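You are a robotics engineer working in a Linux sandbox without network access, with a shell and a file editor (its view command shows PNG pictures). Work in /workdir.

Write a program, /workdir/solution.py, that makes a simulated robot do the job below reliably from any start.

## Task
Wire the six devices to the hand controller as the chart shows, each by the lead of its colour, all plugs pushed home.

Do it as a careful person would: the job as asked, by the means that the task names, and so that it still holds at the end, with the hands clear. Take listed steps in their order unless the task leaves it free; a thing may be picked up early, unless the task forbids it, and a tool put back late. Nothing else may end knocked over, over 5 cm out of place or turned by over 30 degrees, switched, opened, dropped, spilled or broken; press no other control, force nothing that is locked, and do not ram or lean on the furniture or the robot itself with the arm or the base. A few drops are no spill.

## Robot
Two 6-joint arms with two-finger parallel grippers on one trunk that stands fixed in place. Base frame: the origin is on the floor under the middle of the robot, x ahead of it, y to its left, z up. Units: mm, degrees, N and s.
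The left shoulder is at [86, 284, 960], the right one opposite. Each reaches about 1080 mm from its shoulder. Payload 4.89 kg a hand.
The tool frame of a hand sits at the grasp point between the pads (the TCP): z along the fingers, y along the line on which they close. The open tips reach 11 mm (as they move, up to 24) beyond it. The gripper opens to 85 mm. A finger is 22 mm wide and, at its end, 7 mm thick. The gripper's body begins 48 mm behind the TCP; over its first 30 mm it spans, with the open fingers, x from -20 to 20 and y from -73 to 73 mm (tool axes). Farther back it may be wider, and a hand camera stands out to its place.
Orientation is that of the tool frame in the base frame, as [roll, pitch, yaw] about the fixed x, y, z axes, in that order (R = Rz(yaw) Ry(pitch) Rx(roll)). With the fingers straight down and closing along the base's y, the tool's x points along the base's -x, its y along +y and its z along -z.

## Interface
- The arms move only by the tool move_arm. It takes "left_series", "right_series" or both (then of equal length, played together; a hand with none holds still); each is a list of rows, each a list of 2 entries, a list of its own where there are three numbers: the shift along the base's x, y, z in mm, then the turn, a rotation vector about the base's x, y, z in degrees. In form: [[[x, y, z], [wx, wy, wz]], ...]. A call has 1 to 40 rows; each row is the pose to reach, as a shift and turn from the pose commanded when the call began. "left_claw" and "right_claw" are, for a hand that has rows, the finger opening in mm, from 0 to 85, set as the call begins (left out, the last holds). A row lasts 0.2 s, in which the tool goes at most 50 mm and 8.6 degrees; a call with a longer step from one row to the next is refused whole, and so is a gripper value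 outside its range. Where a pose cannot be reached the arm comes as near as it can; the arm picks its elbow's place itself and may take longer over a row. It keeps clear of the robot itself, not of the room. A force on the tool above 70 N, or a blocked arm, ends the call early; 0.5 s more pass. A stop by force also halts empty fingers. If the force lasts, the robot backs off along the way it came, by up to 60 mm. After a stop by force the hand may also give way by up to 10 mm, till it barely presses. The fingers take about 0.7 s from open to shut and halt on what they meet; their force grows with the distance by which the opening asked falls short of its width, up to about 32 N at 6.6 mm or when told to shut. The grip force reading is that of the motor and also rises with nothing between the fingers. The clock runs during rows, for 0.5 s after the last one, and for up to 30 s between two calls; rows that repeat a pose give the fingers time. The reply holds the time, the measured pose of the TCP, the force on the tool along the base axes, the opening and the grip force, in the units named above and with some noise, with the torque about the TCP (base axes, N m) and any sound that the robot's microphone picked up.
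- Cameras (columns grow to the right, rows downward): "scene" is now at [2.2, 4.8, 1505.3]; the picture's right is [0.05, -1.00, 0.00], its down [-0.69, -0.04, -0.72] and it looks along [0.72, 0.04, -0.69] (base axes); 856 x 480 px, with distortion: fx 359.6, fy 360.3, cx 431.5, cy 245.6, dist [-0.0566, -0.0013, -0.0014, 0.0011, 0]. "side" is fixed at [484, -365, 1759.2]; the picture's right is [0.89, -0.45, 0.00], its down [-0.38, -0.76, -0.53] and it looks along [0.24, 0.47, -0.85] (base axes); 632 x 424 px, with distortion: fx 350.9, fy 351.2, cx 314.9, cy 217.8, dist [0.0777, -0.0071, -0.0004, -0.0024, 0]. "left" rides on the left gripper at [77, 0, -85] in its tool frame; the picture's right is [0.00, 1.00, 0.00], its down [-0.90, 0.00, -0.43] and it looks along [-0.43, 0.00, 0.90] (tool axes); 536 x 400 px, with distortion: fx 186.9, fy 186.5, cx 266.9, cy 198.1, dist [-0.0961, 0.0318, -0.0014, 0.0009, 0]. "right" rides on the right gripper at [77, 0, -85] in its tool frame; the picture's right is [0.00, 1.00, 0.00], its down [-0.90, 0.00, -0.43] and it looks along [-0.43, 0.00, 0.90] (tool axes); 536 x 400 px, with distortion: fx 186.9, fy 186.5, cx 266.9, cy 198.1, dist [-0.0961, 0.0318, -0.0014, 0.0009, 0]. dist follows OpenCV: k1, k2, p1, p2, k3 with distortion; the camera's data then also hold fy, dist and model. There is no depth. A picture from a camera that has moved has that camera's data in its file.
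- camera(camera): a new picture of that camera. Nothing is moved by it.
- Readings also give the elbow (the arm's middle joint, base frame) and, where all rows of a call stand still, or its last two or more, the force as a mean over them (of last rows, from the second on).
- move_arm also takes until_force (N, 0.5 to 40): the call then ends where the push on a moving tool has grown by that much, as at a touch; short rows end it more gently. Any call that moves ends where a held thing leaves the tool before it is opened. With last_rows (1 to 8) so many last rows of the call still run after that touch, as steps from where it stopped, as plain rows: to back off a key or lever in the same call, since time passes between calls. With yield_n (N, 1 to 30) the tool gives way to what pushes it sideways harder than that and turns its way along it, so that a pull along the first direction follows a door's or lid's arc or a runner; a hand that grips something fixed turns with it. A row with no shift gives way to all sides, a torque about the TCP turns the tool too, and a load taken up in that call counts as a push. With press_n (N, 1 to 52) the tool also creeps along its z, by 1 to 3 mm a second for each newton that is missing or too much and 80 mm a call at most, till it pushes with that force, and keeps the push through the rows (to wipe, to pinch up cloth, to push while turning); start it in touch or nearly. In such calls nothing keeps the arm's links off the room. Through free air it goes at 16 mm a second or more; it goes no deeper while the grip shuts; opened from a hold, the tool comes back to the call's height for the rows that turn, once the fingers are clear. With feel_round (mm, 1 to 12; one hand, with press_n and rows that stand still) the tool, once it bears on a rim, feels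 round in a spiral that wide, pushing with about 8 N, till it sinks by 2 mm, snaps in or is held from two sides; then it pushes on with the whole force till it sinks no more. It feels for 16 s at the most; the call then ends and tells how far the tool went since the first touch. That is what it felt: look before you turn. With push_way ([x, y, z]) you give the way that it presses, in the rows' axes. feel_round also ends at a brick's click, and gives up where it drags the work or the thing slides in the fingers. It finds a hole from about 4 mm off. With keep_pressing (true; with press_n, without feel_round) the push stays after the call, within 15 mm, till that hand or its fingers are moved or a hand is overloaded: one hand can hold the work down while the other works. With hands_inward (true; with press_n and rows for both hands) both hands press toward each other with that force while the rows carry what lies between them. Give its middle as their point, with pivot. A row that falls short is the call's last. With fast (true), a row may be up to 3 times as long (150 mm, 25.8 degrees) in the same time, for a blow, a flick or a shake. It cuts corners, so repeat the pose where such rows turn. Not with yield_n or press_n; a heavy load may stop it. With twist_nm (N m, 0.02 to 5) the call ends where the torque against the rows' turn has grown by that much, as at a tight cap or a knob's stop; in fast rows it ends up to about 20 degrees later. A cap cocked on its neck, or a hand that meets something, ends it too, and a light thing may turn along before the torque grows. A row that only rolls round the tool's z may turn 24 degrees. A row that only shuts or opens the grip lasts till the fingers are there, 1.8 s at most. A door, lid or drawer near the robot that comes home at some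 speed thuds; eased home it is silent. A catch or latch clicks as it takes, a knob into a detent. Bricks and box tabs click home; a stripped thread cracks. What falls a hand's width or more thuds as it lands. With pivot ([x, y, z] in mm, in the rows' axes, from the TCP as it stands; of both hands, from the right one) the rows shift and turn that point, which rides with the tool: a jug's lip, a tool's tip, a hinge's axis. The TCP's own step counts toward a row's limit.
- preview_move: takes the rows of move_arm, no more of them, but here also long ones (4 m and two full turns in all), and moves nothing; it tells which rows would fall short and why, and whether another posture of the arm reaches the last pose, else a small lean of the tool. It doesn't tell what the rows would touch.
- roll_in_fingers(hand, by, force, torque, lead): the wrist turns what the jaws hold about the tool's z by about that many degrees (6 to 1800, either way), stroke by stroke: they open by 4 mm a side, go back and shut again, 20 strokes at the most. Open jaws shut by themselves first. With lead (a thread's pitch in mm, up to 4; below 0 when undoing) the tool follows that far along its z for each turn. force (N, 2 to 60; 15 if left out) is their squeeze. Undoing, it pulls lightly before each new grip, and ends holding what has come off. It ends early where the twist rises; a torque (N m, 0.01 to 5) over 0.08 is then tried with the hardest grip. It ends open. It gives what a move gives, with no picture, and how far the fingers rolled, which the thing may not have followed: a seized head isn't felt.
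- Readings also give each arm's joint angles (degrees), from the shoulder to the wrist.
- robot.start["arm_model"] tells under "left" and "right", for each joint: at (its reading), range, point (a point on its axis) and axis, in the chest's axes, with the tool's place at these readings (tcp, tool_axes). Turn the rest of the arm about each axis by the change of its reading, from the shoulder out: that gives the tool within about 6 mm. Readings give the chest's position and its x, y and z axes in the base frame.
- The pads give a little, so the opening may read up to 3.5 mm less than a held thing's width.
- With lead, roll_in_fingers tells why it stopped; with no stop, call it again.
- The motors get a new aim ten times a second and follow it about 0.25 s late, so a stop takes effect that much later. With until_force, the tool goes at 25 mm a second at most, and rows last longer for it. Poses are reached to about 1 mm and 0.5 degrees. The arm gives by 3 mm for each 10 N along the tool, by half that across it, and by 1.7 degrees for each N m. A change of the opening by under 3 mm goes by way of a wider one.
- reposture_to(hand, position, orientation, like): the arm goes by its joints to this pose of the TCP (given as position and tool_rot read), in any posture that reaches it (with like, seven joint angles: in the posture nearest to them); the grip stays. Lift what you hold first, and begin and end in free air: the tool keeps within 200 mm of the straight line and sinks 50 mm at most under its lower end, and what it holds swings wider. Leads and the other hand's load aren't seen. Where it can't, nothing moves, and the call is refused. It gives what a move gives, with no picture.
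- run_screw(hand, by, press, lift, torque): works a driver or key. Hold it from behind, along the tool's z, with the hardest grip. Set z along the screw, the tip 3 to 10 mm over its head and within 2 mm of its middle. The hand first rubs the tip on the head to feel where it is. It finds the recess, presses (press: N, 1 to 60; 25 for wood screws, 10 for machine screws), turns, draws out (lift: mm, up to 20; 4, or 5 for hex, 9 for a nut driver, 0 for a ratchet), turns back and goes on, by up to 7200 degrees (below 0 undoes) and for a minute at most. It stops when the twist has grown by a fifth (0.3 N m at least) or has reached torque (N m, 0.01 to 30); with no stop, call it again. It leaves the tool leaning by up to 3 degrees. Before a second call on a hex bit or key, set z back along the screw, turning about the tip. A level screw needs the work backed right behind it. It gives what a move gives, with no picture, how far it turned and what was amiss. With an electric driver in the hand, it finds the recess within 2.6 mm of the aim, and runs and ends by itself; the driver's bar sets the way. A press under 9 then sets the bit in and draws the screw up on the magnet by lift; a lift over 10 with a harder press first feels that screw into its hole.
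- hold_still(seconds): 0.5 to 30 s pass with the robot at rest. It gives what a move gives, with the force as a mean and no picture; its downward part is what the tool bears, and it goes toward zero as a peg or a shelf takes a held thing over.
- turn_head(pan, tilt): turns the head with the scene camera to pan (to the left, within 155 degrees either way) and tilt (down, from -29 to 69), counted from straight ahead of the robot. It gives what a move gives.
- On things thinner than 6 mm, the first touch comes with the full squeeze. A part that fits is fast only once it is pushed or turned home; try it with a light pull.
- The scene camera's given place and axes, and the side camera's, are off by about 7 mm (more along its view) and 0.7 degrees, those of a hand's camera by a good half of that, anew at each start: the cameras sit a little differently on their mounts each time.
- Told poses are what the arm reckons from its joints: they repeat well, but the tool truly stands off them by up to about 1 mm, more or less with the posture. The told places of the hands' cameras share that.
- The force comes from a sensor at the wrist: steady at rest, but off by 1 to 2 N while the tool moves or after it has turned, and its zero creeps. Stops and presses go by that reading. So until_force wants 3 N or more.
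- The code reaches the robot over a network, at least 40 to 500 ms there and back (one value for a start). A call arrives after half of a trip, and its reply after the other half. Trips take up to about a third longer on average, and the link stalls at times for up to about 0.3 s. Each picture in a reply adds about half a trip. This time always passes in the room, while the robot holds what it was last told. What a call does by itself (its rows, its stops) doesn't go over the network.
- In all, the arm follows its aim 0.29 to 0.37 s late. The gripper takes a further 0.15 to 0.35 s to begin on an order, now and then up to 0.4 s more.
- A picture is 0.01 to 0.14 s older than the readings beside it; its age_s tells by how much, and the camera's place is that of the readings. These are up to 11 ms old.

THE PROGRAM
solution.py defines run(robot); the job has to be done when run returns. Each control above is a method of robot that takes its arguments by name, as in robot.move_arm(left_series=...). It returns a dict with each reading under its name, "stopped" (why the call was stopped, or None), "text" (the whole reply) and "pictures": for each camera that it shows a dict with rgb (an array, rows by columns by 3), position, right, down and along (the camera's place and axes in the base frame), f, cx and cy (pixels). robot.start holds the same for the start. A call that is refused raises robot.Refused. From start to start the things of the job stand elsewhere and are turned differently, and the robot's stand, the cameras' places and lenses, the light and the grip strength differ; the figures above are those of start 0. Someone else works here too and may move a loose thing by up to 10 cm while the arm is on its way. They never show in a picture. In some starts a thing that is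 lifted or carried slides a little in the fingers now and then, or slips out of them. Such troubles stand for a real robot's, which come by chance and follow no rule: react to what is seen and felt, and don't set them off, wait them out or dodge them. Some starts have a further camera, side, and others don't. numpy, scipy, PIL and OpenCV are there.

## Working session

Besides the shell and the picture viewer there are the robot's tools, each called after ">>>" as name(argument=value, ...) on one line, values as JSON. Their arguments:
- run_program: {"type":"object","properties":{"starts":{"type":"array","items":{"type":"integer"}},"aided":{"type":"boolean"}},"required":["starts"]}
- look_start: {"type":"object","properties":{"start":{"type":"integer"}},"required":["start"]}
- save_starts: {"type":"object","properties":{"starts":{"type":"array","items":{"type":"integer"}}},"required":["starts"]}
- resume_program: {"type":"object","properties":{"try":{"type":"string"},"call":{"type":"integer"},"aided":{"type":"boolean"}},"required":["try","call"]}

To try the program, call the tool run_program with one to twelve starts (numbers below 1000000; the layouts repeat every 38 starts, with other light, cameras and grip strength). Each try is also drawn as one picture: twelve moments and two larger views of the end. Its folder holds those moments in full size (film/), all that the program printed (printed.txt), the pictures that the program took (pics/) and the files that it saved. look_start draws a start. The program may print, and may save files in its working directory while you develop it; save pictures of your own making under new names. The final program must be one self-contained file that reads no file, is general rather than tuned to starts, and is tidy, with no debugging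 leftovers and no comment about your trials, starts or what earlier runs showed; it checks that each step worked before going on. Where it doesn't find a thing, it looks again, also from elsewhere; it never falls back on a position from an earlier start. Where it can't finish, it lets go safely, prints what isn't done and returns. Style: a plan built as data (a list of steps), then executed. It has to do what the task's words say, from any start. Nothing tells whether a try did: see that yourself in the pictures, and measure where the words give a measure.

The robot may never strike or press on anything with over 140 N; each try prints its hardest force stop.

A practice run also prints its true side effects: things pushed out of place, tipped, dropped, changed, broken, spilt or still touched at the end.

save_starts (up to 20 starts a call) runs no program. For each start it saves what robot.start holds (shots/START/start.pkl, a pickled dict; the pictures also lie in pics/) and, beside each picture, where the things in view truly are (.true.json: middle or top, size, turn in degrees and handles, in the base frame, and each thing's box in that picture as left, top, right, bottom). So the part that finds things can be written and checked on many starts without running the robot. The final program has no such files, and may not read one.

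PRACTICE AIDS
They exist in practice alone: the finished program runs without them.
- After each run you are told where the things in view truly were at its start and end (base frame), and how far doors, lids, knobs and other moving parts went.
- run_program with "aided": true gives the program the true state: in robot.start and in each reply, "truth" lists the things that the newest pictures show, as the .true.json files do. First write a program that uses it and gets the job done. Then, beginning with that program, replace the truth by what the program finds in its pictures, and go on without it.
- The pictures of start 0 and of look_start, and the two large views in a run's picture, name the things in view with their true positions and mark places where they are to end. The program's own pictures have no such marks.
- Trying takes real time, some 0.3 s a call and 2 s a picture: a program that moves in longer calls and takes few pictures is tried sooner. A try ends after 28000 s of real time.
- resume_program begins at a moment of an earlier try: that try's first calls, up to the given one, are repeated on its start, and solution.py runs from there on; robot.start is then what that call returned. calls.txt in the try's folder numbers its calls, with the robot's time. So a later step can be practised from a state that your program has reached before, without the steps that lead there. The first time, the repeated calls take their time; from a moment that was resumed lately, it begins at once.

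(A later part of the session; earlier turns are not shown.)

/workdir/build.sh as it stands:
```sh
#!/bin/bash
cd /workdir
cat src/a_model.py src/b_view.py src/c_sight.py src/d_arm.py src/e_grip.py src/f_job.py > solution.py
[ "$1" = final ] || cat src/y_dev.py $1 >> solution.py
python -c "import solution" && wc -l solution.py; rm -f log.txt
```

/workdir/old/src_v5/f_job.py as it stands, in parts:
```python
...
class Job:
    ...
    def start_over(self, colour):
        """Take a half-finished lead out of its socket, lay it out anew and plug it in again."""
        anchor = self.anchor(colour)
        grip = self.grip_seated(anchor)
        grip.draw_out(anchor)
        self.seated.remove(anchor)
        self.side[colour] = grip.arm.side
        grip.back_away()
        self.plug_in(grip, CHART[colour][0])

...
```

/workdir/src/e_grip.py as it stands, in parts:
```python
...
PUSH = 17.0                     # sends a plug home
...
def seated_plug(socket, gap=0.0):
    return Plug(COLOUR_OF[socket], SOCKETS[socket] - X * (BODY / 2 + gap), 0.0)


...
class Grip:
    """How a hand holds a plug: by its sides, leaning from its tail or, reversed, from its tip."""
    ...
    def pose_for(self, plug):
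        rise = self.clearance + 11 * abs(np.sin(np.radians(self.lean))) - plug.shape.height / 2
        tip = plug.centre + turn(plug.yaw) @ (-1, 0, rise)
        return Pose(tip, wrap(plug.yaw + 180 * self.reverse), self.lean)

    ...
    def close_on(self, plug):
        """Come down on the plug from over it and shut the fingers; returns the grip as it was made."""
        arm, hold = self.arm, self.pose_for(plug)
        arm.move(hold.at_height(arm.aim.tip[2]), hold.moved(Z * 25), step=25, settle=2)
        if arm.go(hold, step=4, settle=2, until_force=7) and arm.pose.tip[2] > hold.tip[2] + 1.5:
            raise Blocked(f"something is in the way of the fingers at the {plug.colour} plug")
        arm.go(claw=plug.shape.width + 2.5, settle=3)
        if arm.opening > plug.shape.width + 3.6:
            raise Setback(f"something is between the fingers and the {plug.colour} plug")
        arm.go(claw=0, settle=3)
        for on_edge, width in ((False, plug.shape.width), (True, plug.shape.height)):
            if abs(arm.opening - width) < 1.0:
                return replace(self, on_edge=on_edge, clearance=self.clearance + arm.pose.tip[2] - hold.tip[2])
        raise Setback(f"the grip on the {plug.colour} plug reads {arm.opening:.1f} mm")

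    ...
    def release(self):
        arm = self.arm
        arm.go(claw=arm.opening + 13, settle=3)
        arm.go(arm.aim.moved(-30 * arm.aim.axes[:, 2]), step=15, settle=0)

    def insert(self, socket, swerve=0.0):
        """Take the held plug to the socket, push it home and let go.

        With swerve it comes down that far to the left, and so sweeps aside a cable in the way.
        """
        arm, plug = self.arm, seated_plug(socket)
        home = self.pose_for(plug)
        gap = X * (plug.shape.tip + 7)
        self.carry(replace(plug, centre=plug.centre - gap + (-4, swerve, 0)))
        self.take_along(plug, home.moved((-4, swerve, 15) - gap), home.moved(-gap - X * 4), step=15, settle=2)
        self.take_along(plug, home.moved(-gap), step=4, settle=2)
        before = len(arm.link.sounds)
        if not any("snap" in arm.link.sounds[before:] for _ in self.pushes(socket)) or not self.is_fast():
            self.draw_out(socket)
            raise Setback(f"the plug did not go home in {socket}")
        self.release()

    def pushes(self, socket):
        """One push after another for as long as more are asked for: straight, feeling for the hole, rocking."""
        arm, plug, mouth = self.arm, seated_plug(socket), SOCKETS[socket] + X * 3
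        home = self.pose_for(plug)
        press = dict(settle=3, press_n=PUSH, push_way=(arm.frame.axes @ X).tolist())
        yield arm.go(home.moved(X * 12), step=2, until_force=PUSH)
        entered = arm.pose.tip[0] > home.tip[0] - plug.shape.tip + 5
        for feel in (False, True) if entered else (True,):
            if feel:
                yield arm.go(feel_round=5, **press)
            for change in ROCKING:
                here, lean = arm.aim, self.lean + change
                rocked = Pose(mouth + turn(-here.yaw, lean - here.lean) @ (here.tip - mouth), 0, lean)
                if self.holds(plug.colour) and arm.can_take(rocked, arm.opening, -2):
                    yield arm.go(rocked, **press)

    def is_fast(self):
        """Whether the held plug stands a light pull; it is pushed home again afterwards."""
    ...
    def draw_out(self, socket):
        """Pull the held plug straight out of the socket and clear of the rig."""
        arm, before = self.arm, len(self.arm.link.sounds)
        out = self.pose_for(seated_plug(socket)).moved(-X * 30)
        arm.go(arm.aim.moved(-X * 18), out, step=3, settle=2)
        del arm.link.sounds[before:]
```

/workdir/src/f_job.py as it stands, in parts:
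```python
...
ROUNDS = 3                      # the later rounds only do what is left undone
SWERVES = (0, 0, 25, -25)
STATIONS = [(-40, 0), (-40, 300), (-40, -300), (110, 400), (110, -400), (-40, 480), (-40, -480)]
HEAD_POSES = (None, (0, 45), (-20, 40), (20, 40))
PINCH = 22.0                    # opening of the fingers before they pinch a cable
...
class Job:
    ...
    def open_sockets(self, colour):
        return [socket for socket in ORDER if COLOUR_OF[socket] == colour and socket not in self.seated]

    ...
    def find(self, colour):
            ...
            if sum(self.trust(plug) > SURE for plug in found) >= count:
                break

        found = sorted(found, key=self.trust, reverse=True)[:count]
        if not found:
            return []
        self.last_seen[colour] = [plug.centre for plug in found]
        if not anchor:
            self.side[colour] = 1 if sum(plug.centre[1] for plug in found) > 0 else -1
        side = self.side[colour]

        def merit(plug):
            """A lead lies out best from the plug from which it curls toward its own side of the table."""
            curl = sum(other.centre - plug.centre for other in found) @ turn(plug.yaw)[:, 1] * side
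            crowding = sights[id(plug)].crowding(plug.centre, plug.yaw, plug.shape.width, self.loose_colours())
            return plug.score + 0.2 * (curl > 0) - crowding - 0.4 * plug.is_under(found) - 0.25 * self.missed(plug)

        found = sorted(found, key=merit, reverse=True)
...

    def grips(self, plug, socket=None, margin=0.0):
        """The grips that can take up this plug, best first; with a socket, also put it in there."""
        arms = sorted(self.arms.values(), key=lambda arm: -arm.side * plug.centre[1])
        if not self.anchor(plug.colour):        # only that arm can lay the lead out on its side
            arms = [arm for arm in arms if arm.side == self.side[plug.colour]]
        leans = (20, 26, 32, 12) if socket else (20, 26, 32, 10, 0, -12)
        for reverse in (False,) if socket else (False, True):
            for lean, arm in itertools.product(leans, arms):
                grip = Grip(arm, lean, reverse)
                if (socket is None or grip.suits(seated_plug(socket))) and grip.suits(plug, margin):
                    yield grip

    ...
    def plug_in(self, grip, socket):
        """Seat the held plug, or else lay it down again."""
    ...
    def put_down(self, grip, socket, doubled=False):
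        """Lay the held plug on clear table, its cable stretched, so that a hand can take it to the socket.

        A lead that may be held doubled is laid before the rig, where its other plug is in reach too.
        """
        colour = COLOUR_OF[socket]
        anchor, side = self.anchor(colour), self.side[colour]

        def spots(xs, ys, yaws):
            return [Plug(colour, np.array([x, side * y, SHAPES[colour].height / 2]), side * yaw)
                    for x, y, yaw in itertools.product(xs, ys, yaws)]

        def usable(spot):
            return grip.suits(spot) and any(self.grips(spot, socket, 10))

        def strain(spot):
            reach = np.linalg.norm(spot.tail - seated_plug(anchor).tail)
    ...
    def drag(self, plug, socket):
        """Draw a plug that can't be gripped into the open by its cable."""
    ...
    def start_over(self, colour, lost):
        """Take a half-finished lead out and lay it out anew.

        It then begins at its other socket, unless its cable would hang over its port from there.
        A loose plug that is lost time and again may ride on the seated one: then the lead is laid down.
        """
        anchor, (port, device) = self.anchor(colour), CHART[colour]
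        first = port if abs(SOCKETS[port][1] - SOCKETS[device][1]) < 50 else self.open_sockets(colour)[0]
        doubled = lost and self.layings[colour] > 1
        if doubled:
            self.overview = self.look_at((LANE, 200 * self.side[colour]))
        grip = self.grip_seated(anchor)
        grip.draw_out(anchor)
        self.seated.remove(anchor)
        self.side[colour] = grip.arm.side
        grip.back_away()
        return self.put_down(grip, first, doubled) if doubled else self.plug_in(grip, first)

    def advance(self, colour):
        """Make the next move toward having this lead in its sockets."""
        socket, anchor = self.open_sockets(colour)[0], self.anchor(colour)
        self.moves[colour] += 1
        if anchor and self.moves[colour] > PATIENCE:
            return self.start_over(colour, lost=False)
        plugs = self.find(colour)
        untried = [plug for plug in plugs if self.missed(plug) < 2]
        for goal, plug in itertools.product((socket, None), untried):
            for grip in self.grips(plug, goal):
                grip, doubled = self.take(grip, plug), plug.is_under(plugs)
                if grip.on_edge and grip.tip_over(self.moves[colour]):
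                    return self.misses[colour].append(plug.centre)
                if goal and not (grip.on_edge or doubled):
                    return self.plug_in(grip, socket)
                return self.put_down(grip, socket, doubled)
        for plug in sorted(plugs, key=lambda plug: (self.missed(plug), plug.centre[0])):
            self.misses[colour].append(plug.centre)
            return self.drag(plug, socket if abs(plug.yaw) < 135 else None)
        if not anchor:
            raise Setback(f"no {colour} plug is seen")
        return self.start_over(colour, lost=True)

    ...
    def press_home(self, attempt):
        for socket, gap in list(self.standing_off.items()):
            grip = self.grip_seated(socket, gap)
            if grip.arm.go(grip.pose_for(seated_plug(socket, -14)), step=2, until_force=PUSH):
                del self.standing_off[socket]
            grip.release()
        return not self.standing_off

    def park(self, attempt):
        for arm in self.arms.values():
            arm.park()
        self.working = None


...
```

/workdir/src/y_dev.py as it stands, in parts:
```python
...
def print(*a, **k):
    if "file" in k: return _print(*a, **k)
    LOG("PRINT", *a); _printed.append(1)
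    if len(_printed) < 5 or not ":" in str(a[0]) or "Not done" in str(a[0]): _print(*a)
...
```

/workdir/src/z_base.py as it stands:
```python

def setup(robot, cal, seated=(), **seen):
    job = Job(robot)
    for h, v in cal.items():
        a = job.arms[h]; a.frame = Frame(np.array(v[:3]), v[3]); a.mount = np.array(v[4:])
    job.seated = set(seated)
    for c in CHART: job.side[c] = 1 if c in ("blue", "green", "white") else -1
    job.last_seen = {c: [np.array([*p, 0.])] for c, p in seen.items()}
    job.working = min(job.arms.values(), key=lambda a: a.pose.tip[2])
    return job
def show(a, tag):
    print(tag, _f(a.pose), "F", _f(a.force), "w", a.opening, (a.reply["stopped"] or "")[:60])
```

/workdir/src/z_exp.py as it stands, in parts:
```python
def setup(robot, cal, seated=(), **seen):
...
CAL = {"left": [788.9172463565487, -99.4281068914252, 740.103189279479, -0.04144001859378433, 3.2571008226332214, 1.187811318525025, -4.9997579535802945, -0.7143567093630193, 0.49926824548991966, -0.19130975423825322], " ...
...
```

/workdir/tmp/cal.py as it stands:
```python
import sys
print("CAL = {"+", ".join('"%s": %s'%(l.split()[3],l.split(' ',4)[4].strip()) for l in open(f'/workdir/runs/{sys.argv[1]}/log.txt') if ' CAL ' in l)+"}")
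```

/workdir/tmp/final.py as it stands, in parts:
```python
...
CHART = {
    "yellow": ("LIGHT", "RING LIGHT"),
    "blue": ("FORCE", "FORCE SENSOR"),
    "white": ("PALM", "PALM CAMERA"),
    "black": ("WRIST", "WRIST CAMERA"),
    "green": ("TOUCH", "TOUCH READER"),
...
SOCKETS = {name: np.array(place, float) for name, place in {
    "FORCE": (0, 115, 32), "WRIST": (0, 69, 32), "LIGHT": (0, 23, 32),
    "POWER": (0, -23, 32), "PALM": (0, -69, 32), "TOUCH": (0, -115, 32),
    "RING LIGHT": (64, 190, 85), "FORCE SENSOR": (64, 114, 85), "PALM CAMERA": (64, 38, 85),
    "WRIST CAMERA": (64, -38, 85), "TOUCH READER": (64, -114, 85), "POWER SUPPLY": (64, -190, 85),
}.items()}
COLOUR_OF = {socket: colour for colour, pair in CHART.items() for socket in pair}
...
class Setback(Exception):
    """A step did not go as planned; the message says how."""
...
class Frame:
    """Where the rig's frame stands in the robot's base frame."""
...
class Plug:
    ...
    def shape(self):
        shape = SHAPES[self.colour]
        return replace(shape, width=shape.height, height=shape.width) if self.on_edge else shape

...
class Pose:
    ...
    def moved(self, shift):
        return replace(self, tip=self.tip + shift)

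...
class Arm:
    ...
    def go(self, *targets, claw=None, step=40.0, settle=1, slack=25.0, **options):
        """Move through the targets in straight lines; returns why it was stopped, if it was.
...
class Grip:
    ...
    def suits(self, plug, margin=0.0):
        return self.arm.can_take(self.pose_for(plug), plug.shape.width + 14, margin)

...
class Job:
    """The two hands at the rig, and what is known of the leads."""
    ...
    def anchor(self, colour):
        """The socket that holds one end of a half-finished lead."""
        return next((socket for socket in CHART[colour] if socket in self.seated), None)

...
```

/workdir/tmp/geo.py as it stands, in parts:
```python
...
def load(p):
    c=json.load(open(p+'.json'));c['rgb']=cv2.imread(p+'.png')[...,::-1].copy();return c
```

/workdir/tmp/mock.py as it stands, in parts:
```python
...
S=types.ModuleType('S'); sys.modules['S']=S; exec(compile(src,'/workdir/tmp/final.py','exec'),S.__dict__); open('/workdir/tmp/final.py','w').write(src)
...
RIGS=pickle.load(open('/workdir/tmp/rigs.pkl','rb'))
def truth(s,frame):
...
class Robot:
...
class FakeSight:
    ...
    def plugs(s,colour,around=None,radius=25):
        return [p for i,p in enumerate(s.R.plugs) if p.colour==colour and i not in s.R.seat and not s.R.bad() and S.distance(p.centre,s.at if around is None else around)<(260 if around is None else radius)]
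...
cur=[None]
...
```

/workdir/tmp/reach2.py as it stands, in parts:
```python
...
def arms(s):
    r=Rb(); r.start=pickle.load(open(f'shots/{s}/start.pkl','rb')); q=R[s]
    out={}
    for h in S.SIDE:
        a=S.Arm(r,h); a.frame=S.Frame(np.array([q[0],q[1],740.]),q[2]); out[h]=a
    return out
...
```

```bash
cd /workdir && python - <<'EOF'
import glob,re,collections,numpy as np
G=collections.defaultdict(list); rough=[]
for run in sorted(glob.glob('runs/02[679]_*')+glob.glob('runs/03[34]_*')):
    L=open(run+'/log.txt').read().splitlines()
    g=[l for l in L if ' gap ' in l]
    if not g: continue
    last=int(g[-1][1:].split()[0]); m={}
    for l in g:
        if int(l[1:].split()[0])>last-12:
            k=' '.join(l.split(' gap ')[1].split()[:-1]); m.setdefault(k,[]).append(float(l.split()[-1]))
    for k in m: G[k].append((min(m[k]),run[5:]))
    sock=None;n=0
    for l in L:
        if '> insert' in l: sock=l.split('> ')[-1][:-2]; n=0
        if 'press_n' in l: n+=1
        if 'is_fast True' in l and n: rough.append((run[5:],sock,n,m.get(sock),prev.split('<')[1][:34]))
        prev=l
for k,v in G.items():
    a=np.array([x[0] for x in v]); print(f"{k:14s} n={len(a)} med {np.median(a):.2f} p90 {np.percentile(a,90):.2f} top",sorted(v,reverse=True)[:3])
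print(len(rough))
for r in rough: print(r)
EOF
```

```text
FORCE          n=59 med -0.25 p90 0.25 top [(0.5, '034_start223'), (0.25, '034_start224'), (0.25, '034_start219')]
FORCE SENSOR   n=59 med 0.25 p90 0.75 top [(1.5, '033_start167'), (1.0, '034_start219'), (0.75, '033_start174')]
RING LIGHT     n=59 med 1.25 p90 1.75 top [(2.75, '034_start219'), (2.25, '029_start115'), (1.75, '034_start223')]
WRIST          n=59 med -0.50 p90 0.00 top [(0.25, '034_start219'), (-0.0, '033_start180'), (-0.0, '033_start175')]
LIGHT          n=59 med -0.25 p90 0.00 top [(0.25, '034_start217'), (-0.0, '034_start223'), (-0.0, '029_start127')]
PALM CAMERA    n=59 med 0.25 p90 0.55 top [(1.25, '027_start113'), (1.0, '027_start105'), (1.0, '026_start82')]
POWER          n=59 med -0.25 p90 0.00 top [(0.25, '027_start113'), (0.25, '027_start110'), (0.25, '027_start105')]
WRIST CAMERA   n=59 med 0.25 p90 0.50 top [(2.25, '034_start226'), (1.25, '033_start168'), (1.0, '026_start102')]
PALM           n=59 med 0.50 p90 0.80 top [(1.25, '034_start221'), (1.25, '029_start126'), (1.0, '034_start223')]
TOUCH          n=59 med -0.25 p90 0.25 top [(1.0, '034_start215'), (0.5, '034_start221'), (0.25, '034_start214')]
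TOUCH READER   n=59 med 0.50 p90 1.00 top [(1.5, '033_start167'), (1.5, '026_start94'), (1.25, '033_start168')]
POWER SUPPLY   n=59 med 0.75 p90 1.00 top [(1.75, '033_start162'), (1.5, '026_start94'), (1.25, '029_start116')]
43
('026_start100', 'RING LIGHT', 1, [1.75], '[48.3, 189.6, 87.1] y0 l23> F [-0.')
('026_start108', 'RING LIGHT', 1, [1.25], '[49.6, 190.2, 86.0] y0 l18> F [0.1')
('026_start74', 'RING LIGHT', 3, [1.25], '[52.6, 189.2, 83.8] y-0 l41> F [-1')
('026_start79', 'TOUCH', 1, [-0.0, -0.0], '[-14.5, -114.5, 30.8] y0 l22> F [-')
('026_start79', 'POWER SUPPLY', 1, [1.0], '[50.3, -189.6, 86.9] y0 l23> F [-2')
('026_start95', 'LIGHT', 5, [-0.75, -0.0], '[-16.6, 23.5, 31.2] y-0 l17> F [-0')
('026_start98', 'FORCE SENSOR', 2, [0.5, 1.0], '[50.2, 113.0, 83.6] y-0 l26> F [-1')
('026_start98', 'RING LIGHT', 2, [1.25], '[52.1, 189.2, 84.2] y-0 l26> F [-1')
('027_start103', 'RING LIGHT', 1, [1.0], '[42.8, 189.6, 86.1] y-0 l22> F [-0')
('027_start104', 'FORCE', 1, [-0.25, 0.25], '[-17.1, 115.0, 33.9] y1 l17> F [-1')
('027_start104', 'FORCE', 1, [-0.25, 0.25], '[-16.6, 115.5, 34.9] y-0 l14> F [-')
('027_start104', 'FORCE SENSOR', 2, [0.75, 0.75], '[48.4, 114.9, 84.2] y-0 l22> F [-0')
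('027_start104', 'RING LIGHT', 2, [1.25], '[49.0, 190.3, 83.5] y-0 l26> F [0.')
('027_start105', 'RING LIGHT', 1, [1.0], '[52.2, 190.3, 87.7] y-0 l28> F [-0')
('027_start107', 'TOUCH READER', 1, [1.5, 1.25], '[51.2, -114.8, 82.8] y0 l16> F [-5')
('027_start107', 'RING LIGHT', 1, [1.25], '[49.1, 189.5, 84.4] y-0 l15> F [-0')
('027_start110', 'FORCE SENSOR', 1, [0.75, 1.25], '[50.0, 113.4, 84.3] y-0 l23> F [-0')
('027_start110', 'RING LIGHT', 4, [1.75], '[48.5, 189.0, 85.6] y0 l29> F [-2.')
('027_start111', 'POWER SUPPLY', 1, [0.5], '[49.0, -189.9, 84.1] y0 l23> F [-0')
('027_start113', 'RING LIGHT', 3, [0.5], '[49.7, 189.7, 85.5] y0 l29> F [-4.')
('027_start93', 'RING LIGHT', 1, [1.25], '[46.8, 190.1, 83.6] y0 l23> F [-0.')
('029_start118', 'RING LIGHT', 1, [0.5], '[47.9, 189.2, 86.5] y0 l23> F [-0.')
('029_start127', 'RING LIGHT', 4, [1.5], '[44.9, 190.2, 85.5] y0 l21> F [-1.')
('033_start155', 'TOUCH', 1, [-0.75, -0.25], '[-16.3, -115.6, 30.9] y0 l23> F [-')
('033_start155', 'POWER SUPPLY', 2, [0.75], '[51.8, -190.1, 83.3] y0 l26> F [-1')
('033_start162', 'RING LIGHT', 4, [1.25], '[47.7, 190.0, 84.9] y0 l29> F [-2.')
('033_start167', 'FORCE SENSOR', 1, [1.5, 1.75], '[47.3, 112.9, 81.8] y0 l22> F [-0.')
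('033_start170', 'POWER SUPPLY', 2, [0.75], '[48.0, -189.8, 81.3] y0 l26> F [-1')
('033_start174', 'FORCE SENSOR', 1, [0.75, 0.75], '[50.0, 113.2, 80.9] y0 l22> F [-1.')
('033_start174', 'RING LIGHT', 2, [1.75], '[46.3, 189.2, 85.0] y0 l26> F [-1.')
('033_start180', 'FORCE', 2, [-0.25, -0.25], '[-14.7, 114.3, 28.1] y-0 l26> F [-')
('034_start211', 'TOUCH READER', 2, [0.75, 1.0], '[53.4, -114.1, 84.7] y0 l26> F [-1')
('034_start211', 'RING LIGHT', 1, [1.25], '[47.0, 190.4, 87.1] y-0 l23> F [-1')
('034_start214', 'TOUCH', 1, [0.5, 0.25], '[-16.7, -115.6, 29.8] y-0 l23> F [')
('034_start215', 'TOUCH', 3, [1.75, 1.0], '[-18.4, -114.8, 27.3] y-0 l26> F [')
('034_start217', 'RING LIGHT', 1, [1.0], '[46.4, 189.9, 86.3] y0 l22> F [-0.')
('034_start219', 'RING LIGHT', 1, [2.75], '[48.9, 189.9, 88.1] y-0 l29> F [-1')
('034_start221', 'TOUCH READER', 1, [1.0, 0.5], '[51.6, -114.0, 82.8] y-1 l16> F [-')
('034_start221', 'RING LIGHT', 2, [0.5], '[51.3, 189.4, 82.3] y0 l26> F [-1.')
('034_start222', 'RING LIGHT', 2, [1.0], '[48.4, 188.8, 85.8] y-0 l26> F [-0')
('034_start223', 'FORCE', 1, [0.5, 0.5], '[-18.1, 115.2, 35.0] y-1 l12> F [-')
('034_start224', 'FORCE SENSOR', 2, [0.25, 0.25], '[52.2, 114.0, 78.5] y0 l26> F [-1.')
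('034_start226', 'LIGHT', 1, [-0.5, -0.0], '[-16.3, 22.1, 32.5] y1 l14> F [-0.')
```

```bash
cd /workdir && python - <<'EOF'
p='src/e_grip.py'; s=open(p).read()
s=s.replace('''        if arm.opening > plug.shape.width + 3.6:
            raise''','''        if arm.opening > plug.shape.width + 3.6:
            arm.go(claw=plug.shape.width + 14, settle=3)
            raise''')
s=s.replace('''        if not any("snap" in arm.link.sounds[before:] for _ in self.pushes(socket)) or not self.is_fast():
            self.draw_out(socket)
            raise Setback(f"the plug did not go home in {socket}")
        self.release()
''','''        pushes = next((n for n, _ in enumerate(self.pushes(socket), 1) if "snap" in arm.link.sounds[before:]), 0)
        if not pushes or not self.is_fast():
            self.draw_out(socket)
            raise Setback(f"the plug did not go home in {socket}")
        if pushes > 1:      # held askew, it may be wedged short of the end; a fresh grip straightens it
            arm.go(claw=arm.opening + 8, settle=3)
            arm.go(home, step=2, settle=2)
            arm.go(claw=0, settle=3)
            self.press(socket)
        self.release()

    def press(self, socket):
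        """Push the held plug into the socket; whether it came to a stop."""
        return bool(self.arm.go(self.pose_for(seated_plug(socket, -12)), step=2, until_force=PUSH))
''')
s=s.replace('''        yield arm.go(home.moved(X * 12), step=2, until_force=PUSH)
''','''        yield self.press(socket)
''')
s=s.replace('''        press = dict(settle=3, press_n=PUSH''','''        pressing = dict(settle=3, press_n=PUSH''').replace("**press)","**pressing)")
open(p,'w').write(s)
p='src/f_job.py'; s=open(p).read()
s=s.replace('''            if grip.arm.go(grip.pose_for(seated_plug(socket, -14)), step=2, until_force=PUSH):
''','''            if grip.press(socket):
''')
open(p,'w').write(s)
EOF
(cat src/z_base.py; python tmp/cal.py 034_start215; cat <<'EOF'
def _run(robot):
    job = setup(robot, CAL)
    arm = job.arms["left"]; job.working = arm
    Grip(arm, 20, clearance=1.9).insert("TOUCH")
    job.park(0)
EOF
) > src/z_exp.py && ./build.sh && python tmp/mock.py 0.08 0 10 | tail -5 && ./build.sh src/z_exp.py
```

```text
1463 solution.py
3 False 1339 19 ['the black lead to WRIST CAMERA: the black plug slipped out', 'Not done, no plug is home in: WRIST, RING LIGHT, WRIST CAMERA']
ok 9 of 10
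1481 solution.py
```

>>> resume_program(try="034_start215", call=65)

```text
start 215: the program ran to its end; ended at 182 s after 18 calls; force stops 0; side effects: none; picture: runs/035_start215/film.png
truly, at the start (base frame, mm): yellow lead middle [810.0, -431.0, 745.0]; yellow plug middle [900.0, -418.0, 746.0], turned -93.0 degrees; yellow plug middle [951.0, -454.0, 746.0], turned -90.0 degrees; blue lead middle [797.0, 232.0, 743.0]; blue plug middle [887.0, 227.0, 747.0], turned -81.0 degrees; blue plug middle [936.0, 269.0, 747.0], turned -81.0 degrees; white lead middle [666.0, 423.0, 742.0]; white plug middle [754.0, 416.0, 745.0], turned -82.0 degrees; white plug middle [804.0, 457.0, 745.0], turned -82.0 degrees; black lead middle [813.0, -404.0, 743.0]; black plug middle [885.0, -358.0, 745.0], turned -78.0 degrees; black plug middle [954.0, -374.0, 745.0], turned -71.0 degrees; green lead middle [763.0, 300.0, 742.0]; green plug middle [852.0, 316.0, 746.0], turned -67.0 degrees; green plug middle [889.0, 369.0, 746.0], turned -67.0 degrees; red lead middle [803.0, -501.0, 742.0]
truly, at the end (base frame, mm): yellow lead middle [810.0, -431.0, 745.0]; yellow plug middle [900.0, -418.0, 746.0], turned -93.0 degrees; yellow plug middle [951.0, -454.0, 746.0], turned -90.0 degrees; blue lead middle [797.0, 232.0, 743.0]; blue plug middle [887.0, 227.0, 747.0], turned -81.0 degrees; blue plug middle [936.0, 269.0, 747.0], turned -81.0 degrees; white lead middle [666.0, 423.0, 742.0]; white plug middle [754.0, 416.0, 745.0], turned -82.0 degrees; white plug middle [804.0, 457.0, 745.0], turned -82.0 degrees; black lead middle [813.0, -404.0, 743.0]; black plug middle [885.0, -358.0, 745.0], turned -78.0 degrees; black plug middle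 [954.0, -374.0, 745.0], turned -71.0 degrees; green lead middle [678.0, -57.0, 747.0]; green plug middle [777.0, -165.0, 772.0], turned -90.0 degrees; green plug middle [731.0, 122.0, 746.0], turned -18.0 degrees; red lead middle [803.0, -501.0, 742.0]
clock 181.6 calls 18
```

```bash
cd /workdir && cut -c1-170 runs/035_start215/log.txt; cat tmp/mock.py
```

```text
[000 0] > insert <left l20 c1.9> TOUCH
[003 150]    go l <[-37.0, -114.5, 32.2] y0 l20> F [1.1, -1.0, -0.2] w 12.0 {} 
[004 152]    go l <[-31.0, -115.4, 31.6] y0 l19> F [-3.3, 0.8, 0.6] w 12.0 {'until_force': 17.0} the force on the tool ch
[005 158]    go l <[-17.2, -114.5, 32.3] y0 l13> F [-2.8, 0.4, -1.0] w 12.0 {'feel_round': 5, 'press_n': 17.0} it sank and bears again, heard: snap
[006 159]    go l <[-17.2, -114.6, 32.3] y0 l13> F [-0.9, 0.6, -1.1] w 12.0 {} 
[007 161]    go l <[-17.3, -114.6, 32.1] y0 l13> F [5.8, -1.4, -1.3] w 12.0 {} 
[008 163]    go l <[-17.2, -114.5, 32.5] y0 l13> F [-0.7, 0.4, -0.6] w 12.0 {'until_force': 12} the force on the tool ch
[008 163] < is_fast True
[009 165]    go l <[-17.2, -114.5, 32.5] y0 l13> F [-0.2, 0.1, 0.3] w 19.6 {'claw': 20.0} 
[010 166]    go l <[-15.7, -115.2, 32.2] y0 l20> F [0.2, -0.1, 0.1] w 19.6 {} 
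[011 168]    go l <[-15.7, -115.2, 31.1] y0 l20> F [0.2, 0.2, 0.0] w 12.0 {'claw': 0} 
[012 170]    go l <[-15.7, -115.1, 31.2] y0 l20> F [-1.2, 0.4, -0.2] w 12.0 {'until_force': 17.0} the force on the tool ch
[013 172]    go l <[-15.7, -116.0, 31.4] y0 l20> F [0.1, -0.0, 0.0] w 24.9 {'claw': 25.0} 
[018 182] PRINT clock 181.6 calls 18
"""Offline fuzz of the program's logic: kinematic robot, plugs as poses, perception stubbed, random troubles."""
import sys,pickle,subprocess,types,io,contextlib,traceback
import numpy as np
sys.path.insert(0,'/workdir/tmp')
src=''.join(open(f'/workdir/src/{n}.py').read() for n in 'a_model b_view c_sight d_arm e_grip f_job'.split())
S=types.ModuleType('S'); sys.modules['S']=S; exec(compile(src,'/workdir/tmp/final.py','exec'),S.__dict__); open('/workdir/tmp/final.py','w').write(src)
from scipy.spatial.transform import Rotation as Ro
import json
RIGS=pickle.load(open('/workdir/tmp/rigs.pkl','rb'))
def truth(s,frame):
    T={}
    for cc in ['scene','left','right','side']:
        try: L=json.load(open(f'/workdir/shots/{s%38}/pics/000_{cc}.true.json'))['things']
        except FileNotFoundError: continue
        for t in L:
            if 'plug' in t['name']: T[(t['name'],tuple(t['centre']))]=t
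    out=[S.Plug(k[0].split()[0],frame.from_base(k[1]),S.wrap(t['yaw']+90-frame.yaw),.9) for k,t in T.items()]
    for c in S.CHART:
        for k in range(2-sum(p.colour==c for p in out)): out.append(S.Plug(c,np.array([20+50*k,-480+30*k,6.]),0,.9))
    return out
class Robot:
    class Refused(Exception): pass
    def __init__(s,n,trouble):
        s.rng=np.random.default_rng(n); s.t=trouble; s.start=pickle.load(open(f'/workdir/shots/{n%38}/start.pkl','rb')); s.r=dict(s.start)
        q=RIGS[n%38]; s.frame=S.Frame(np.array([q[0],q[1],740.]),q[2]); s.plugs=truth(n,s.frame); s.held={}; s.seat={}; s.calls=0
    def bad(s,k=1): return s.rng.random()<s.t*k
    def pose(s,h):
        a=S.Arm.__new__(S.Arm); a.frame=s.frame; a.name=h; a.reply=s.r; return a.pose
    def move_arm(s,**k):
        s.calls+=1; h='left' if 'left_series' in k else 'right'; rows=k[h+'_series']; assert 1<=len(rows)<=40
        last=(np.zeros(3),Ro.identity())
        for p,w in rows:
            r=Ro.from_rotvec(w,degrees=True); assert np.isfinite(p).all()
            assert np.linalg.norm(p-last[0])<=50 and np.degrees((r*last[1].inv()).magnitude())<=8.6,(p,w,last); last=(np.array(p),r)
        assert 0<=k.get(h+'_claw',0)<=85
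        if s.bad(.01): raise s.Refused('mock')
        R=s.r=dict(s.r); R['stopped']=None; R['text']=''; before=s.pose(h)
        if s.bad(.03): R['stopped']='force'; last=(np.array(rows[len(rows)//2][0]),Ro.from_rotvec(rows[len(rows)//2][1],degrees=True))
        R[h+'_position']=(R[h+'_position']+last[0]).tolist(); R[h+'_tool_rot']=(last[1]*Ro.from_euler('xyz',R[h+'_tool_rot'],degrees=True)).as_euler('xyz',degrees=True).tolist()
        R[h+'_contact_force']=[0,0,0]; P=s.pose(h); claw=k.get(h+'_claw')
        if claw==0 and h not in s.held:
            near=[i for i,p in enumerate(s.plugs) if np.linalg.norm(p.centre-before.tip)<12]
            if near and not s.bad(): s.held[h]=(near[0],s.plugs[near[0]].yaw-P.yaw); R[h+'_gripper_width']=(s.plugs[near[0]].shape.height if s.bad() and s.plugs[near[0]].centre[2]<20 else s.plugs[near[0]].shape.width)-.2
            elif near or s.bad(): R[h+'_gripper_width']=s.rng.choice([0,20.])
            else: R[h+'_gripper_width']=3.; s.held[h]=(min(range(12),key=lambda i:S.distance(s.plugs[i].centre,P.tip)),None)
            R[h+'_finger_force']=30
        elif claw:
            if h in s.held and s.held[h][1] is not None and s.held[h][0] not in s.seat: s.fall(s.held[h][0])
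            s.held.pop(h,None); R[h+'_gripper_width']=claw; R[h+'_finger_force']=0
        if h in s.held:
            i,dy=s.held[h]; p=s.plugs[i]
            if dy is None: s.plugs[i]=S.replace(p,centre=p.centre+(P.tip-before.tip)*(1,1,0)); return R
            p=s.plugs[i]=S.replace(p,centre=P.tip+(1,0,1),yaw=S.wrap(P.yaw+dy))
            for name,place in S.SOCKETS.items():
                d=p.centre-S.seated_plug(name).centre
                if abs(d[1])<8 and abs(d[2])<8 and -0.5<d[0]<25:
                    R[h+'_position']=(R[h+'_position']-s.frame.axes@(S.X*d[0])).tolist(); s.plugs[i]=S.replace(p,centre=p.centre-S.X*d[0])
                    if 'until_force' in k: R['stopped']='touch'
                    if i not in s.seat and not s.bad(2): s.seat[i]=name; R['text']='heard a snap'
                elif s.seat.get(i)==name:
                    if d[0]<-5: del s.seat[i]; R['text']='heard a pop'
                    elif d[0]<-1: R[h+'_contact_force']=(s.frame.axes@S.X*4).tolist()
            j=next(j for j,q in enumerate(s.plugs) if q.colour==p.colour and j!=i)
            if j not in s.seat and P.tip[2]>440: s.plugs[j]=S.replace(s.plugs[j],centre=np.array([P.tip[0],P.tip[1],6.])+s.rng.normal(0,15+200*s.t,3)*(1,1,0),yaw=S.wrap(-P.yaw+s.rng.normal(0,20+400*s.t)))
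            if i not in s.seat and s.bad(.2): s.held.pop(h); s.fall(i); R[h+'_gripper_width']=0
        if s.seat and s.bad(.02):
            i=s.rng.choice(list(s.seat))
            if i not in [v[0] for v in s.held.values()]: del s.seat[i]; s.fall(i); R['text']='heard a pop'
        return R
    def fall(s,i):
        p=s.plugs[i]; c=p.centre*(1,1,0)+(0,0,6)
        if S.rig_distance(c)<10: c[0]=-30
        s.plugs[i]=S.replace(p,centre=c)
    def camera(s,camera): return dict(s.r,text='',pictures={camera:s.start['pictures'][camera]})
    def turn_head(s,**k): return s.r
    def hold_still(s,**k): return dict(s.r,text='')
class FakeSight:
    def __init__(s,arm): s.R=arm.link.robot; s.at=arm.pose.tip
    def plugs(s,colour,around=None,radius=25):
        return [p for i,p in enumerate(s.R.plugs) if p.colour==colour and i not in s.R.seat and not s.R.bad() and S.distance(p.centre,s.at if around is None else around)<(260 if around is None else radius)]
    def crowding(s,*a,**k): return .3*s.R.bad(2)
    def room(s,c): return np.full(S.MAP.shape[:2],30.)
    def cable(s,plug):
        for k in range(20): yield np.r_[plug.tail[:2],3.5]-6*k*S.turn(plug.yaw)[:,0],plug.yaw
    def __getattr__(s,n): return lambda *a,**k: 0.0
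class FakePatch:
    def __init__(s,*a): pass
    def readings(s,p): return [S.replace(p,score=.1)]
S.Patch=FakePatch; S.Arm.look=lambda a:FakeSight(a)
def find_rig(job,attempt):
    for a in job.arms.values(): a.frame=job.link.robot.frame
S.Job.find_rig=find_rig; S.Job.measure_rig=lambda *a:None
cur=[None]
S.find_hole=lambda view,socket,reach: None if socket in cur[0].seat.values() else 1
S.plug_gap=lambda view,socket: 8.0*cur[0].bad(.5)
import os
if os.path.exists('/workdir/tmp/mock_extra.py'): exec(open('/workdir/tmp/mock_extra.py').read())
if __name__=='__main__':
    t=float(sys.argv[1]); ok=0; N=range(int(sys.argv[2]),int(sys.argv[3]))
    for n in N:
        r=cur[0]=Robot(n,t); out=io.StringIO()
        try:
            with contextlib.redirect_stdout(out): S.run(r)
        except Exception: print(n,traceback.format_exc()[-900:]); continue
        L=out.getvalue().strip().split('\n'); good=len(r.seat)==12 and all(S.COLOUR_OF[v]==r.plugs[i].colour for i,v in r.seat.items()); ok+=good
        if not good or 'All' not in L[-1] or len(sys.argv)>4: print(n,good,r.calls,len(L),L[-2:] if len(sys.argv)<5 else L)
    print('ok',ok,'of',len(N))
```

```bash
cd /workdir && python tmp/mock.py 0.08 3 4 v | tr "'" '\n' | grep -v "^, $" | cut -c1-150; time python tmp/mock.py 0.04 10 50 | tail
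```

```text
3 False 1339 19 [
the green lead to TOUCH READER: the green plug is not where it was seen
the blue lead to FORCE: the grip on the blue plug reads 0.0 mm
the blue lead to FORCE SENSOR: the blue plug slipped out
the blue lead to FORCE SENSOR: the grip on the blue plug reads 0.0 mm
the yellow lead to LIGHT: the grip on the yellow plug reads 20.0 mm
the black lead to WRIST CAMERA: move_arm was refused: mock
the black lead to WRIST CAMERA: the grip on the black plug reads 20.0 mm
the black lead to WRIST CAMERA: the grip on the black plug reads 20.0 mm
the black lead to WRIST CAMERA: the black plug is not where it was seen
the black lead to WRIST CAMERA: the grip on the black plug reads 20.0 mm
the black lead to WRIST CAMERA: the black plug slipped out
the white lead to PALM CAMERA: the left hand was stopped: force
the black lead to WRIST CAMERA: the black plug slipped out
the black lead to WRIST CAMERA: the black plug is not where it was seen
the black lead to WRIST CAMERA: the black plug slipped out
the black lead to WRIST CAMERA: the left hand was stopped: force
the black lead to WRIST CAMERA: the black plug is not where it was seen
the black lead to WRIST CAMERA: the black plug slipped out
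Not done, no plug is home in: WRIST, RING LIGHT, WRIST CAMERA
]
ok 0 of 1
21 False 670 75 ['the green lead to TOUCH READER: there is no place to lay the green plug', 'Not done, no plug is home in: TOUCH, TOUCH READER']
ok 39 of 40
real	0m54.535s
user	0m54.485s
sys	0m0.128s
```

```bash
cd /workdir && python tmp/mock.py 0.04 21 22 v | tr "'" '\n' | grep -v "^, $" | cut -c1-150 | uniq -c | head -20; cat > tmp/m21.py <<'EOF'
import sys; sys.argv=['x']
exec(open('tmp/mock.py').read().split("if __name__")[0])
f=S.Job.find
def find(j,c):
    r=f(j,c)
    if c=='green': print('find',[(np.round(p.centre).tolist(),round(p.yaw)) for p in r],j.anchor(c),j.side[c])
    return r
S.Job.find=find
for n in ('drag','put_down','start_over'):
    def w(n=n,g=getattr(S.Job,n)):
        def h(j,*a,**k): print('  ',n); return g(j,*a,**k)
        return h
    setattr(S.Job,n,w())
r=cur[0]=Robot(21,0.04); print(r.frame); S.run(r)
EOF
python tmp/m21.py | head -24
```

```text
      1 21 False 670 75 [
     12 the green lead to TOUCH: there is no place to lay the green plug
      3 the green lead to TOUCH READER: there is no place to lay the green plug
      1 the green lead to TOUCH READER: the grip on the green plug reads 20.0 mm
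      8 the green lead to TOUCH READER: there is no place to lay the green plug
      1 the yellow lead to RING LIGHT: the yellow plug is not where it was seen
      1 the black lead to WRIST CAMERA: the grip on the black plug reads 0.0 mm
      1 the green lead to TOUCH: the grip on the green plug reads 0.0 mm
      3 the green lead to TOUCH: there is no place to lay the green plug
      1 the green lead to TOUCH: the green plug is not where it was seen
      7 the green lead to TOUCH: there is no place to lay the green plug
      4 the green lead to TOUCH READER: there is no place to lay the green plug
      1 the green lead to TOUCH READER: the grip on the green plug reads 0.0 mm
      7 the green lead to TOUCH READER: there is no place to lay the green plug
     12 the green lead to TOUCH: there is no place to lay the green plug
     12 the green lead to TOUCH READER: there is no place to lay the green plug
      1 Not done, no plug is home in: TOUCH, TOUCH READER
      1 ]
      1 ok 0 of 1
Frame(origin=array([ 866.60330991, -101.0955931 ,  740.        ]), yaw=np.float64(0.7086514056344616))
find [([107.0, 389.0, 6.0], -7), ([166.0, 416.0, 6.0], -7)] None 1
   put_down
the green lead to TOUCH: there is no place to lay the green plug
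find [([107.0, 389.0, 6.0], -7), ([166.0, 416.0, 6.0], -7)] None 1
   put_down
the green lead to TOUCH: there is no place to lay the green plug
find [([107.0, 389.0, 6.0], -7), ([166.0, 416.0, 6.0], -7)] None 1
   put_down
the green lead to TOUCH: there is no place to lay the green plug
find [([107.0, 389.0, 6.0], -7), ([166.0, 416.0, 6.0], -7)] None 1
   put_down
the green lead to TOUCH: there is no place to lay the green plug
find [([107.0, 389.0, 6.0], -7), ([166.0, 416.0, 6.0], -7)] None 1
   put_down
the green lead to TOUCH: there is no place to lay the green plug
find [([107.0, 389.0, 6.0], -7), ([166.0, 416.0, 6.0], -7)] None 1
   put_down
the green lead to TOUCH: there is no place to lay the green plug
find [([107.0, 390.0, 6.0], -7), ([166.0, 416.0, 6.0], -7)] None 1
   put_down
the green lead to TOUCH: there is no place to lay the green plug
find [([107.0, 390.0, 6.0], -7), ([166.0, 416.0, 6.0], -7)] None 1
   put_downException ignored on flushing sys.stdout:
BrokenPipeError: [Errno 32] Broken pipe
```

```bash
cd /workdir && cat > tmp/reach.py <<'EOF'
import sys,glob,collections; sys.argv=['x']
exec(open('tmp/mock.py').read().split("if __name__")[0])
C=collections.defaultdict(set)
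for run in glob.glob('runs/0[23]*_start*'):
    try: l=[l for l in open(run+'/log.txt') if ' CAL left' in l][0]
    except Exception: continue
    v=eval(l.split(' ',4)[4]); C[(round((v[0]-789)/50)*50+789,round(v[1]/50)*50,round(v[3]))].add(int(run.split('start')[1])%38)
for k in sorted(C): print(k,sorted(C[k]))
job=S.Job(Robot(0,0))
for x in (739,789,839,889):
  for y in (-200,-150,-100,-50,0,50,100,150):
    for a in job.arms.values(): a.frame=S.Frame(np.array([x,y,740.]),0.)
    bad={}
    for h,a in job.arms.items():
        bad[h]=[s for s in S.SOCKETS if not any(S.Grip(a,l).suits(S.seated_plug(s)) for l in (20,26,32,12))]
    own=[s for s in S.SOCKETS if s in bad['left' if S.COLOUR_OF[s] in('blue','green','white') else 'right']]
    print(x,y,'own arm fails:',own,' both fail:',[s for s in bad['left'] if s in bad['right']])
EOF
python tmp/reach.py
```

```text
(789, -150, 0) [14, 27]
(789, -100, 0) [3, 11, 12, 18, 23, 26, 28]
(789, -50, 0) [1, 2, 7, 10, 17, 19, 20, 25, 31, 33, 37]
(789, 0, 0) [6, 8, 9, 30, 35]
(789, 50, 0) [4, 22, 34]
(789, 150, 0) [0]
(839, -100, 0) [13, 21]
(839, -50, 0) [16]
(839, 0, 0) [5, 15, 24, 29, 32, 36]
739 -200 own arm fails: ['TOUCH READER']  both fail: []
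739 -150 own arm fails: []  both fail: []
739 -100 own arm fails: []  both fail: []
739 -50 own arm fails: []  both fail: []
739 0 own arm fails: []  both fail: []
739 50 own arm fails: []  both fail: []
739 100 own arm fails: ['RING LIGHT']  both fail: []
739 150 own arm fails: ['RING LIGHT']  both fail: []
789 -200 own arm fails: ['TOUCH', 'TOUCH READER']  both fail: []
789 -150 own arm fails: ['TOUCH READER']  both fail: []
789 -100 own arm fails: []  both fail: []
789 -50 own arm fails: []  both fail: []
789 0 own arm fails: []  both fail: []
789 50 own arm fails: ['RING LIGHT']  both fail: []
789 100 own arm fails: ['RING LIGHT']  both fail: []
789 150 own arm fails: ['RING LIGHT']  both fail: []
839 -200 own arm fails: ['PALM', 'TOUCH', 'TOUCH READER']  both fail: []
839 -150 own arm fails: ['TOUCH', 'TOUCH READER']  both fail: []
839 -100 own arm fails: ['TOUCH READER']  both fail: []
839 -50 own arm fails: []  both fail: []
839 0 own arm fails: ['RING LIGHT']  both fail: []
839 50 own arm fails: ['RING LIGHT']  both fail: []
839 100 own arm fails: ['RING LIGHT']  both fail: []
839 150 own arm fails: ['RING LIGHT']  both fail: []
889 -200 own arm fails: ['PALM', 'TOUCH', 'PALM CAMERA', 'TOUCH READER']  both fail: []
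889 -150 own arm fails: ['PALM', 'TOUCH', 'PALM CAMERA', 'TOUCH READER']  both fail: []
889 -100 own arm fails: ['TOUCH', 'TOUCH READER']  both fail: []
889 -50 own arm fails: ['RING LIGHT', 'TOUCH READER']  both fail: []
889 0 own arm fails: ['RING LIGHT', 'TOUCH READER']  both fail: []
889 50 own arm fails: ['RING LIGHT']  both fail: []
889 100 own arm fails: ['RING LIGHT']  both fail: []
889 150 own arm fails: ['WRIST', 'RING LIGHT', 'WRIST CAMERA']  both fail: []
```

```bash
cd /workdir && python - <<'EOF'
p='src/f_job.py'; s=open(p).read()
def rep(a,b):
    global s
    assert s.count(a)==1,a
    s=s.replace(a,b)
rep('''SWERVES = (0, 0, 25, -25)
''','''SWERVES = (0, 0, 25, -25)
LEANS = (20, 26, 32, 12)        # of a hand that pushes a plug in, the best first
''')
rep('''            self.side[colour] = 1 if sum(plug.centre[1] for plug in found) > 0 else -1
''','''            self.side[colour] = self.arm_for(found).side
''')
rep('''    def grips(self, plug, socket=None, margin=0.0):
        """The grips that can take up this plug, best first; with a socket, also put it in there."""
        arms = sorted(self.arms.values(), key=lambda arm: -arm.side * plug.centre[1])
        if not self.anchor(plug.colour):        # only that arm can lay the lead out on its side
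            arms = [arm for arm in arms if arm.side == self.side[plug.colour]]
        leans = (20, 26, 32, 12) if socket else (20, 26, 32, 10, 0, -12)
''','''    def arm_for(self, plugs):
        """The arm that is to lay out the lead with these plugs: the nearer one, if that reaches the first socket."""
        goal, y = seated_plug(self.open_sockets(plugs[0].colour)[0]), sum(plug.centre[1] for plug in plugs)
        return max(self.arms.values(), key=lambda arm: (any(Grip(arm, a).suits(goal) for a in LEANS), arm.side * y))

    def grips(self, plug, socket=None, margin=0.0):
        """The grips that can take up this plug, best first; with a socket, also put it in there."""
        arms = sorted(self.arms.values(), key=lambda arm: -arm.side * plug.centre[1])
        if not self.anchor(plug.colour):
            arms = [arm for arm in arms if arm.side == self.side[plug.colour]] if socket else arms[:1]
        leans = LEANS if socket else LEANS + (0, -12)
''')
rep('''        anchor, side = self.anchor(colour), self.side[colour]

        def spots''','''        anchor = self.anchor(colour)
        side = self.side[colour] if anchor else grip.arm.side

        def spots''')
rep('''        anchor, (port, device) = self.anchor(colour), CHART[colour]
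        first = port if abs(SOCKETS[port][1] - SOCKETS[device][1]) < 50 else self.open_sockets(colour)[0]
''','''        anchor, (port, device) = self.anchor(colour), CHART[colour]
        first = port if abs(SOCKETS[port][1] - SOCKETS[device][1]) < 50 else self.open_sockets(colour)[0]
''')
rep('''        return self.put_down(grip, first, doubled) if doubled else self.plug_in(grip, first)
''','''        if doubled:
            return self.put_down(grip, anchor, doubled)
        return self.plug_in(grip, first if grip.suits(seated_plug(first)) else anchor)
''')
rep('''            return self.drag(plug, socket if abs(plug.yaw) < 135 else None)
''','''            handy = abs(plug.yaw) < 135 and plug.centre[1] * self.side[colour] > 0
            return self.drag(plug, socket if handy else None)
''')
open(p,'w').write(s)
EOF
cat > src/z_exp.py <<'EOF'
_suits = Grip.suits
def _s2(self, plug, margin=0.0):
    if self.arm.name == "left" and plug.centre[1] < -95 and plug.centre[2] > 20: return False
    return _suits(self, plug, margin)
Grip.suits = _s2
EOF
./build.sh && python tmp/mock.py 0.04 10 50 | tail -5; cat > tmp/mfar.py <<'EOF'
import sys; sys.argv=['x']
exec(open('tmp/mock.py').read().split("if __name__")[0])
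for x,y in ((839,-150),(789,-200),(839,-200),(839,150),(889,-100),(889,0),(739,0),(789,200)):
    res=[]
    for n in (13,21,14,5,0,22):
        RIGS[n]=(x,y,0.); r=cur[0]=Robot(n,0.0); 
        base=pickle.load(open('/workdir/tmp/rigs.pkl','rb'))[n]
        r.plugs=truth(n,S.Frame(np.array([base[0],base[1],740.]),base[2]))
        out=io.StringIO()
        with contextlib.redirect_stdout(out): S.run(r)
        L=out.getvalue().strip().split('\n'); res.append((len(r.seat),r.calls) if len(r.seat)==12 else (L[0],L[-1]))
    print(x,y,res)
EOF
python tmp/mfar.py
```

```text
1473 solution.py
ok 40 of 40
839 -150 [(12, 276), (12, 274), (12, 274), (12, 275), (12, 285), (12, 276)]
789 -200 [(12, 259), (12, 274), (12, 259), (12, 259), (12, 296), (12, 277)]
839 -200 [(12, 276), (12, 274), (12, 274), (12, 259), (12, 296), (12, 276)]
839 150 [(12, 259), (12, 259), (12, 259), (12, 260), (12, 284), (12, 260)]
889 -100 [(12, 276), (12, 277), (12, 275), (12, 275), (12, 301), (12, 276)]
889 0 [(12, 273), (12, 260), (12, 260), (12, 260), (12, 285), (12, 277)]
739 0 [(12, 256), (12, 256), (12, 256), (12, 256), (12, 283), (12, 259)]
789 200 [(12, 258), (12, 258), (12, 258), (12, 259), (12, 284), (12, 259)]
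```

```bash
cd /workdir && ./build.sh src/z_exp.py
```

```text
1478 solution.py
```

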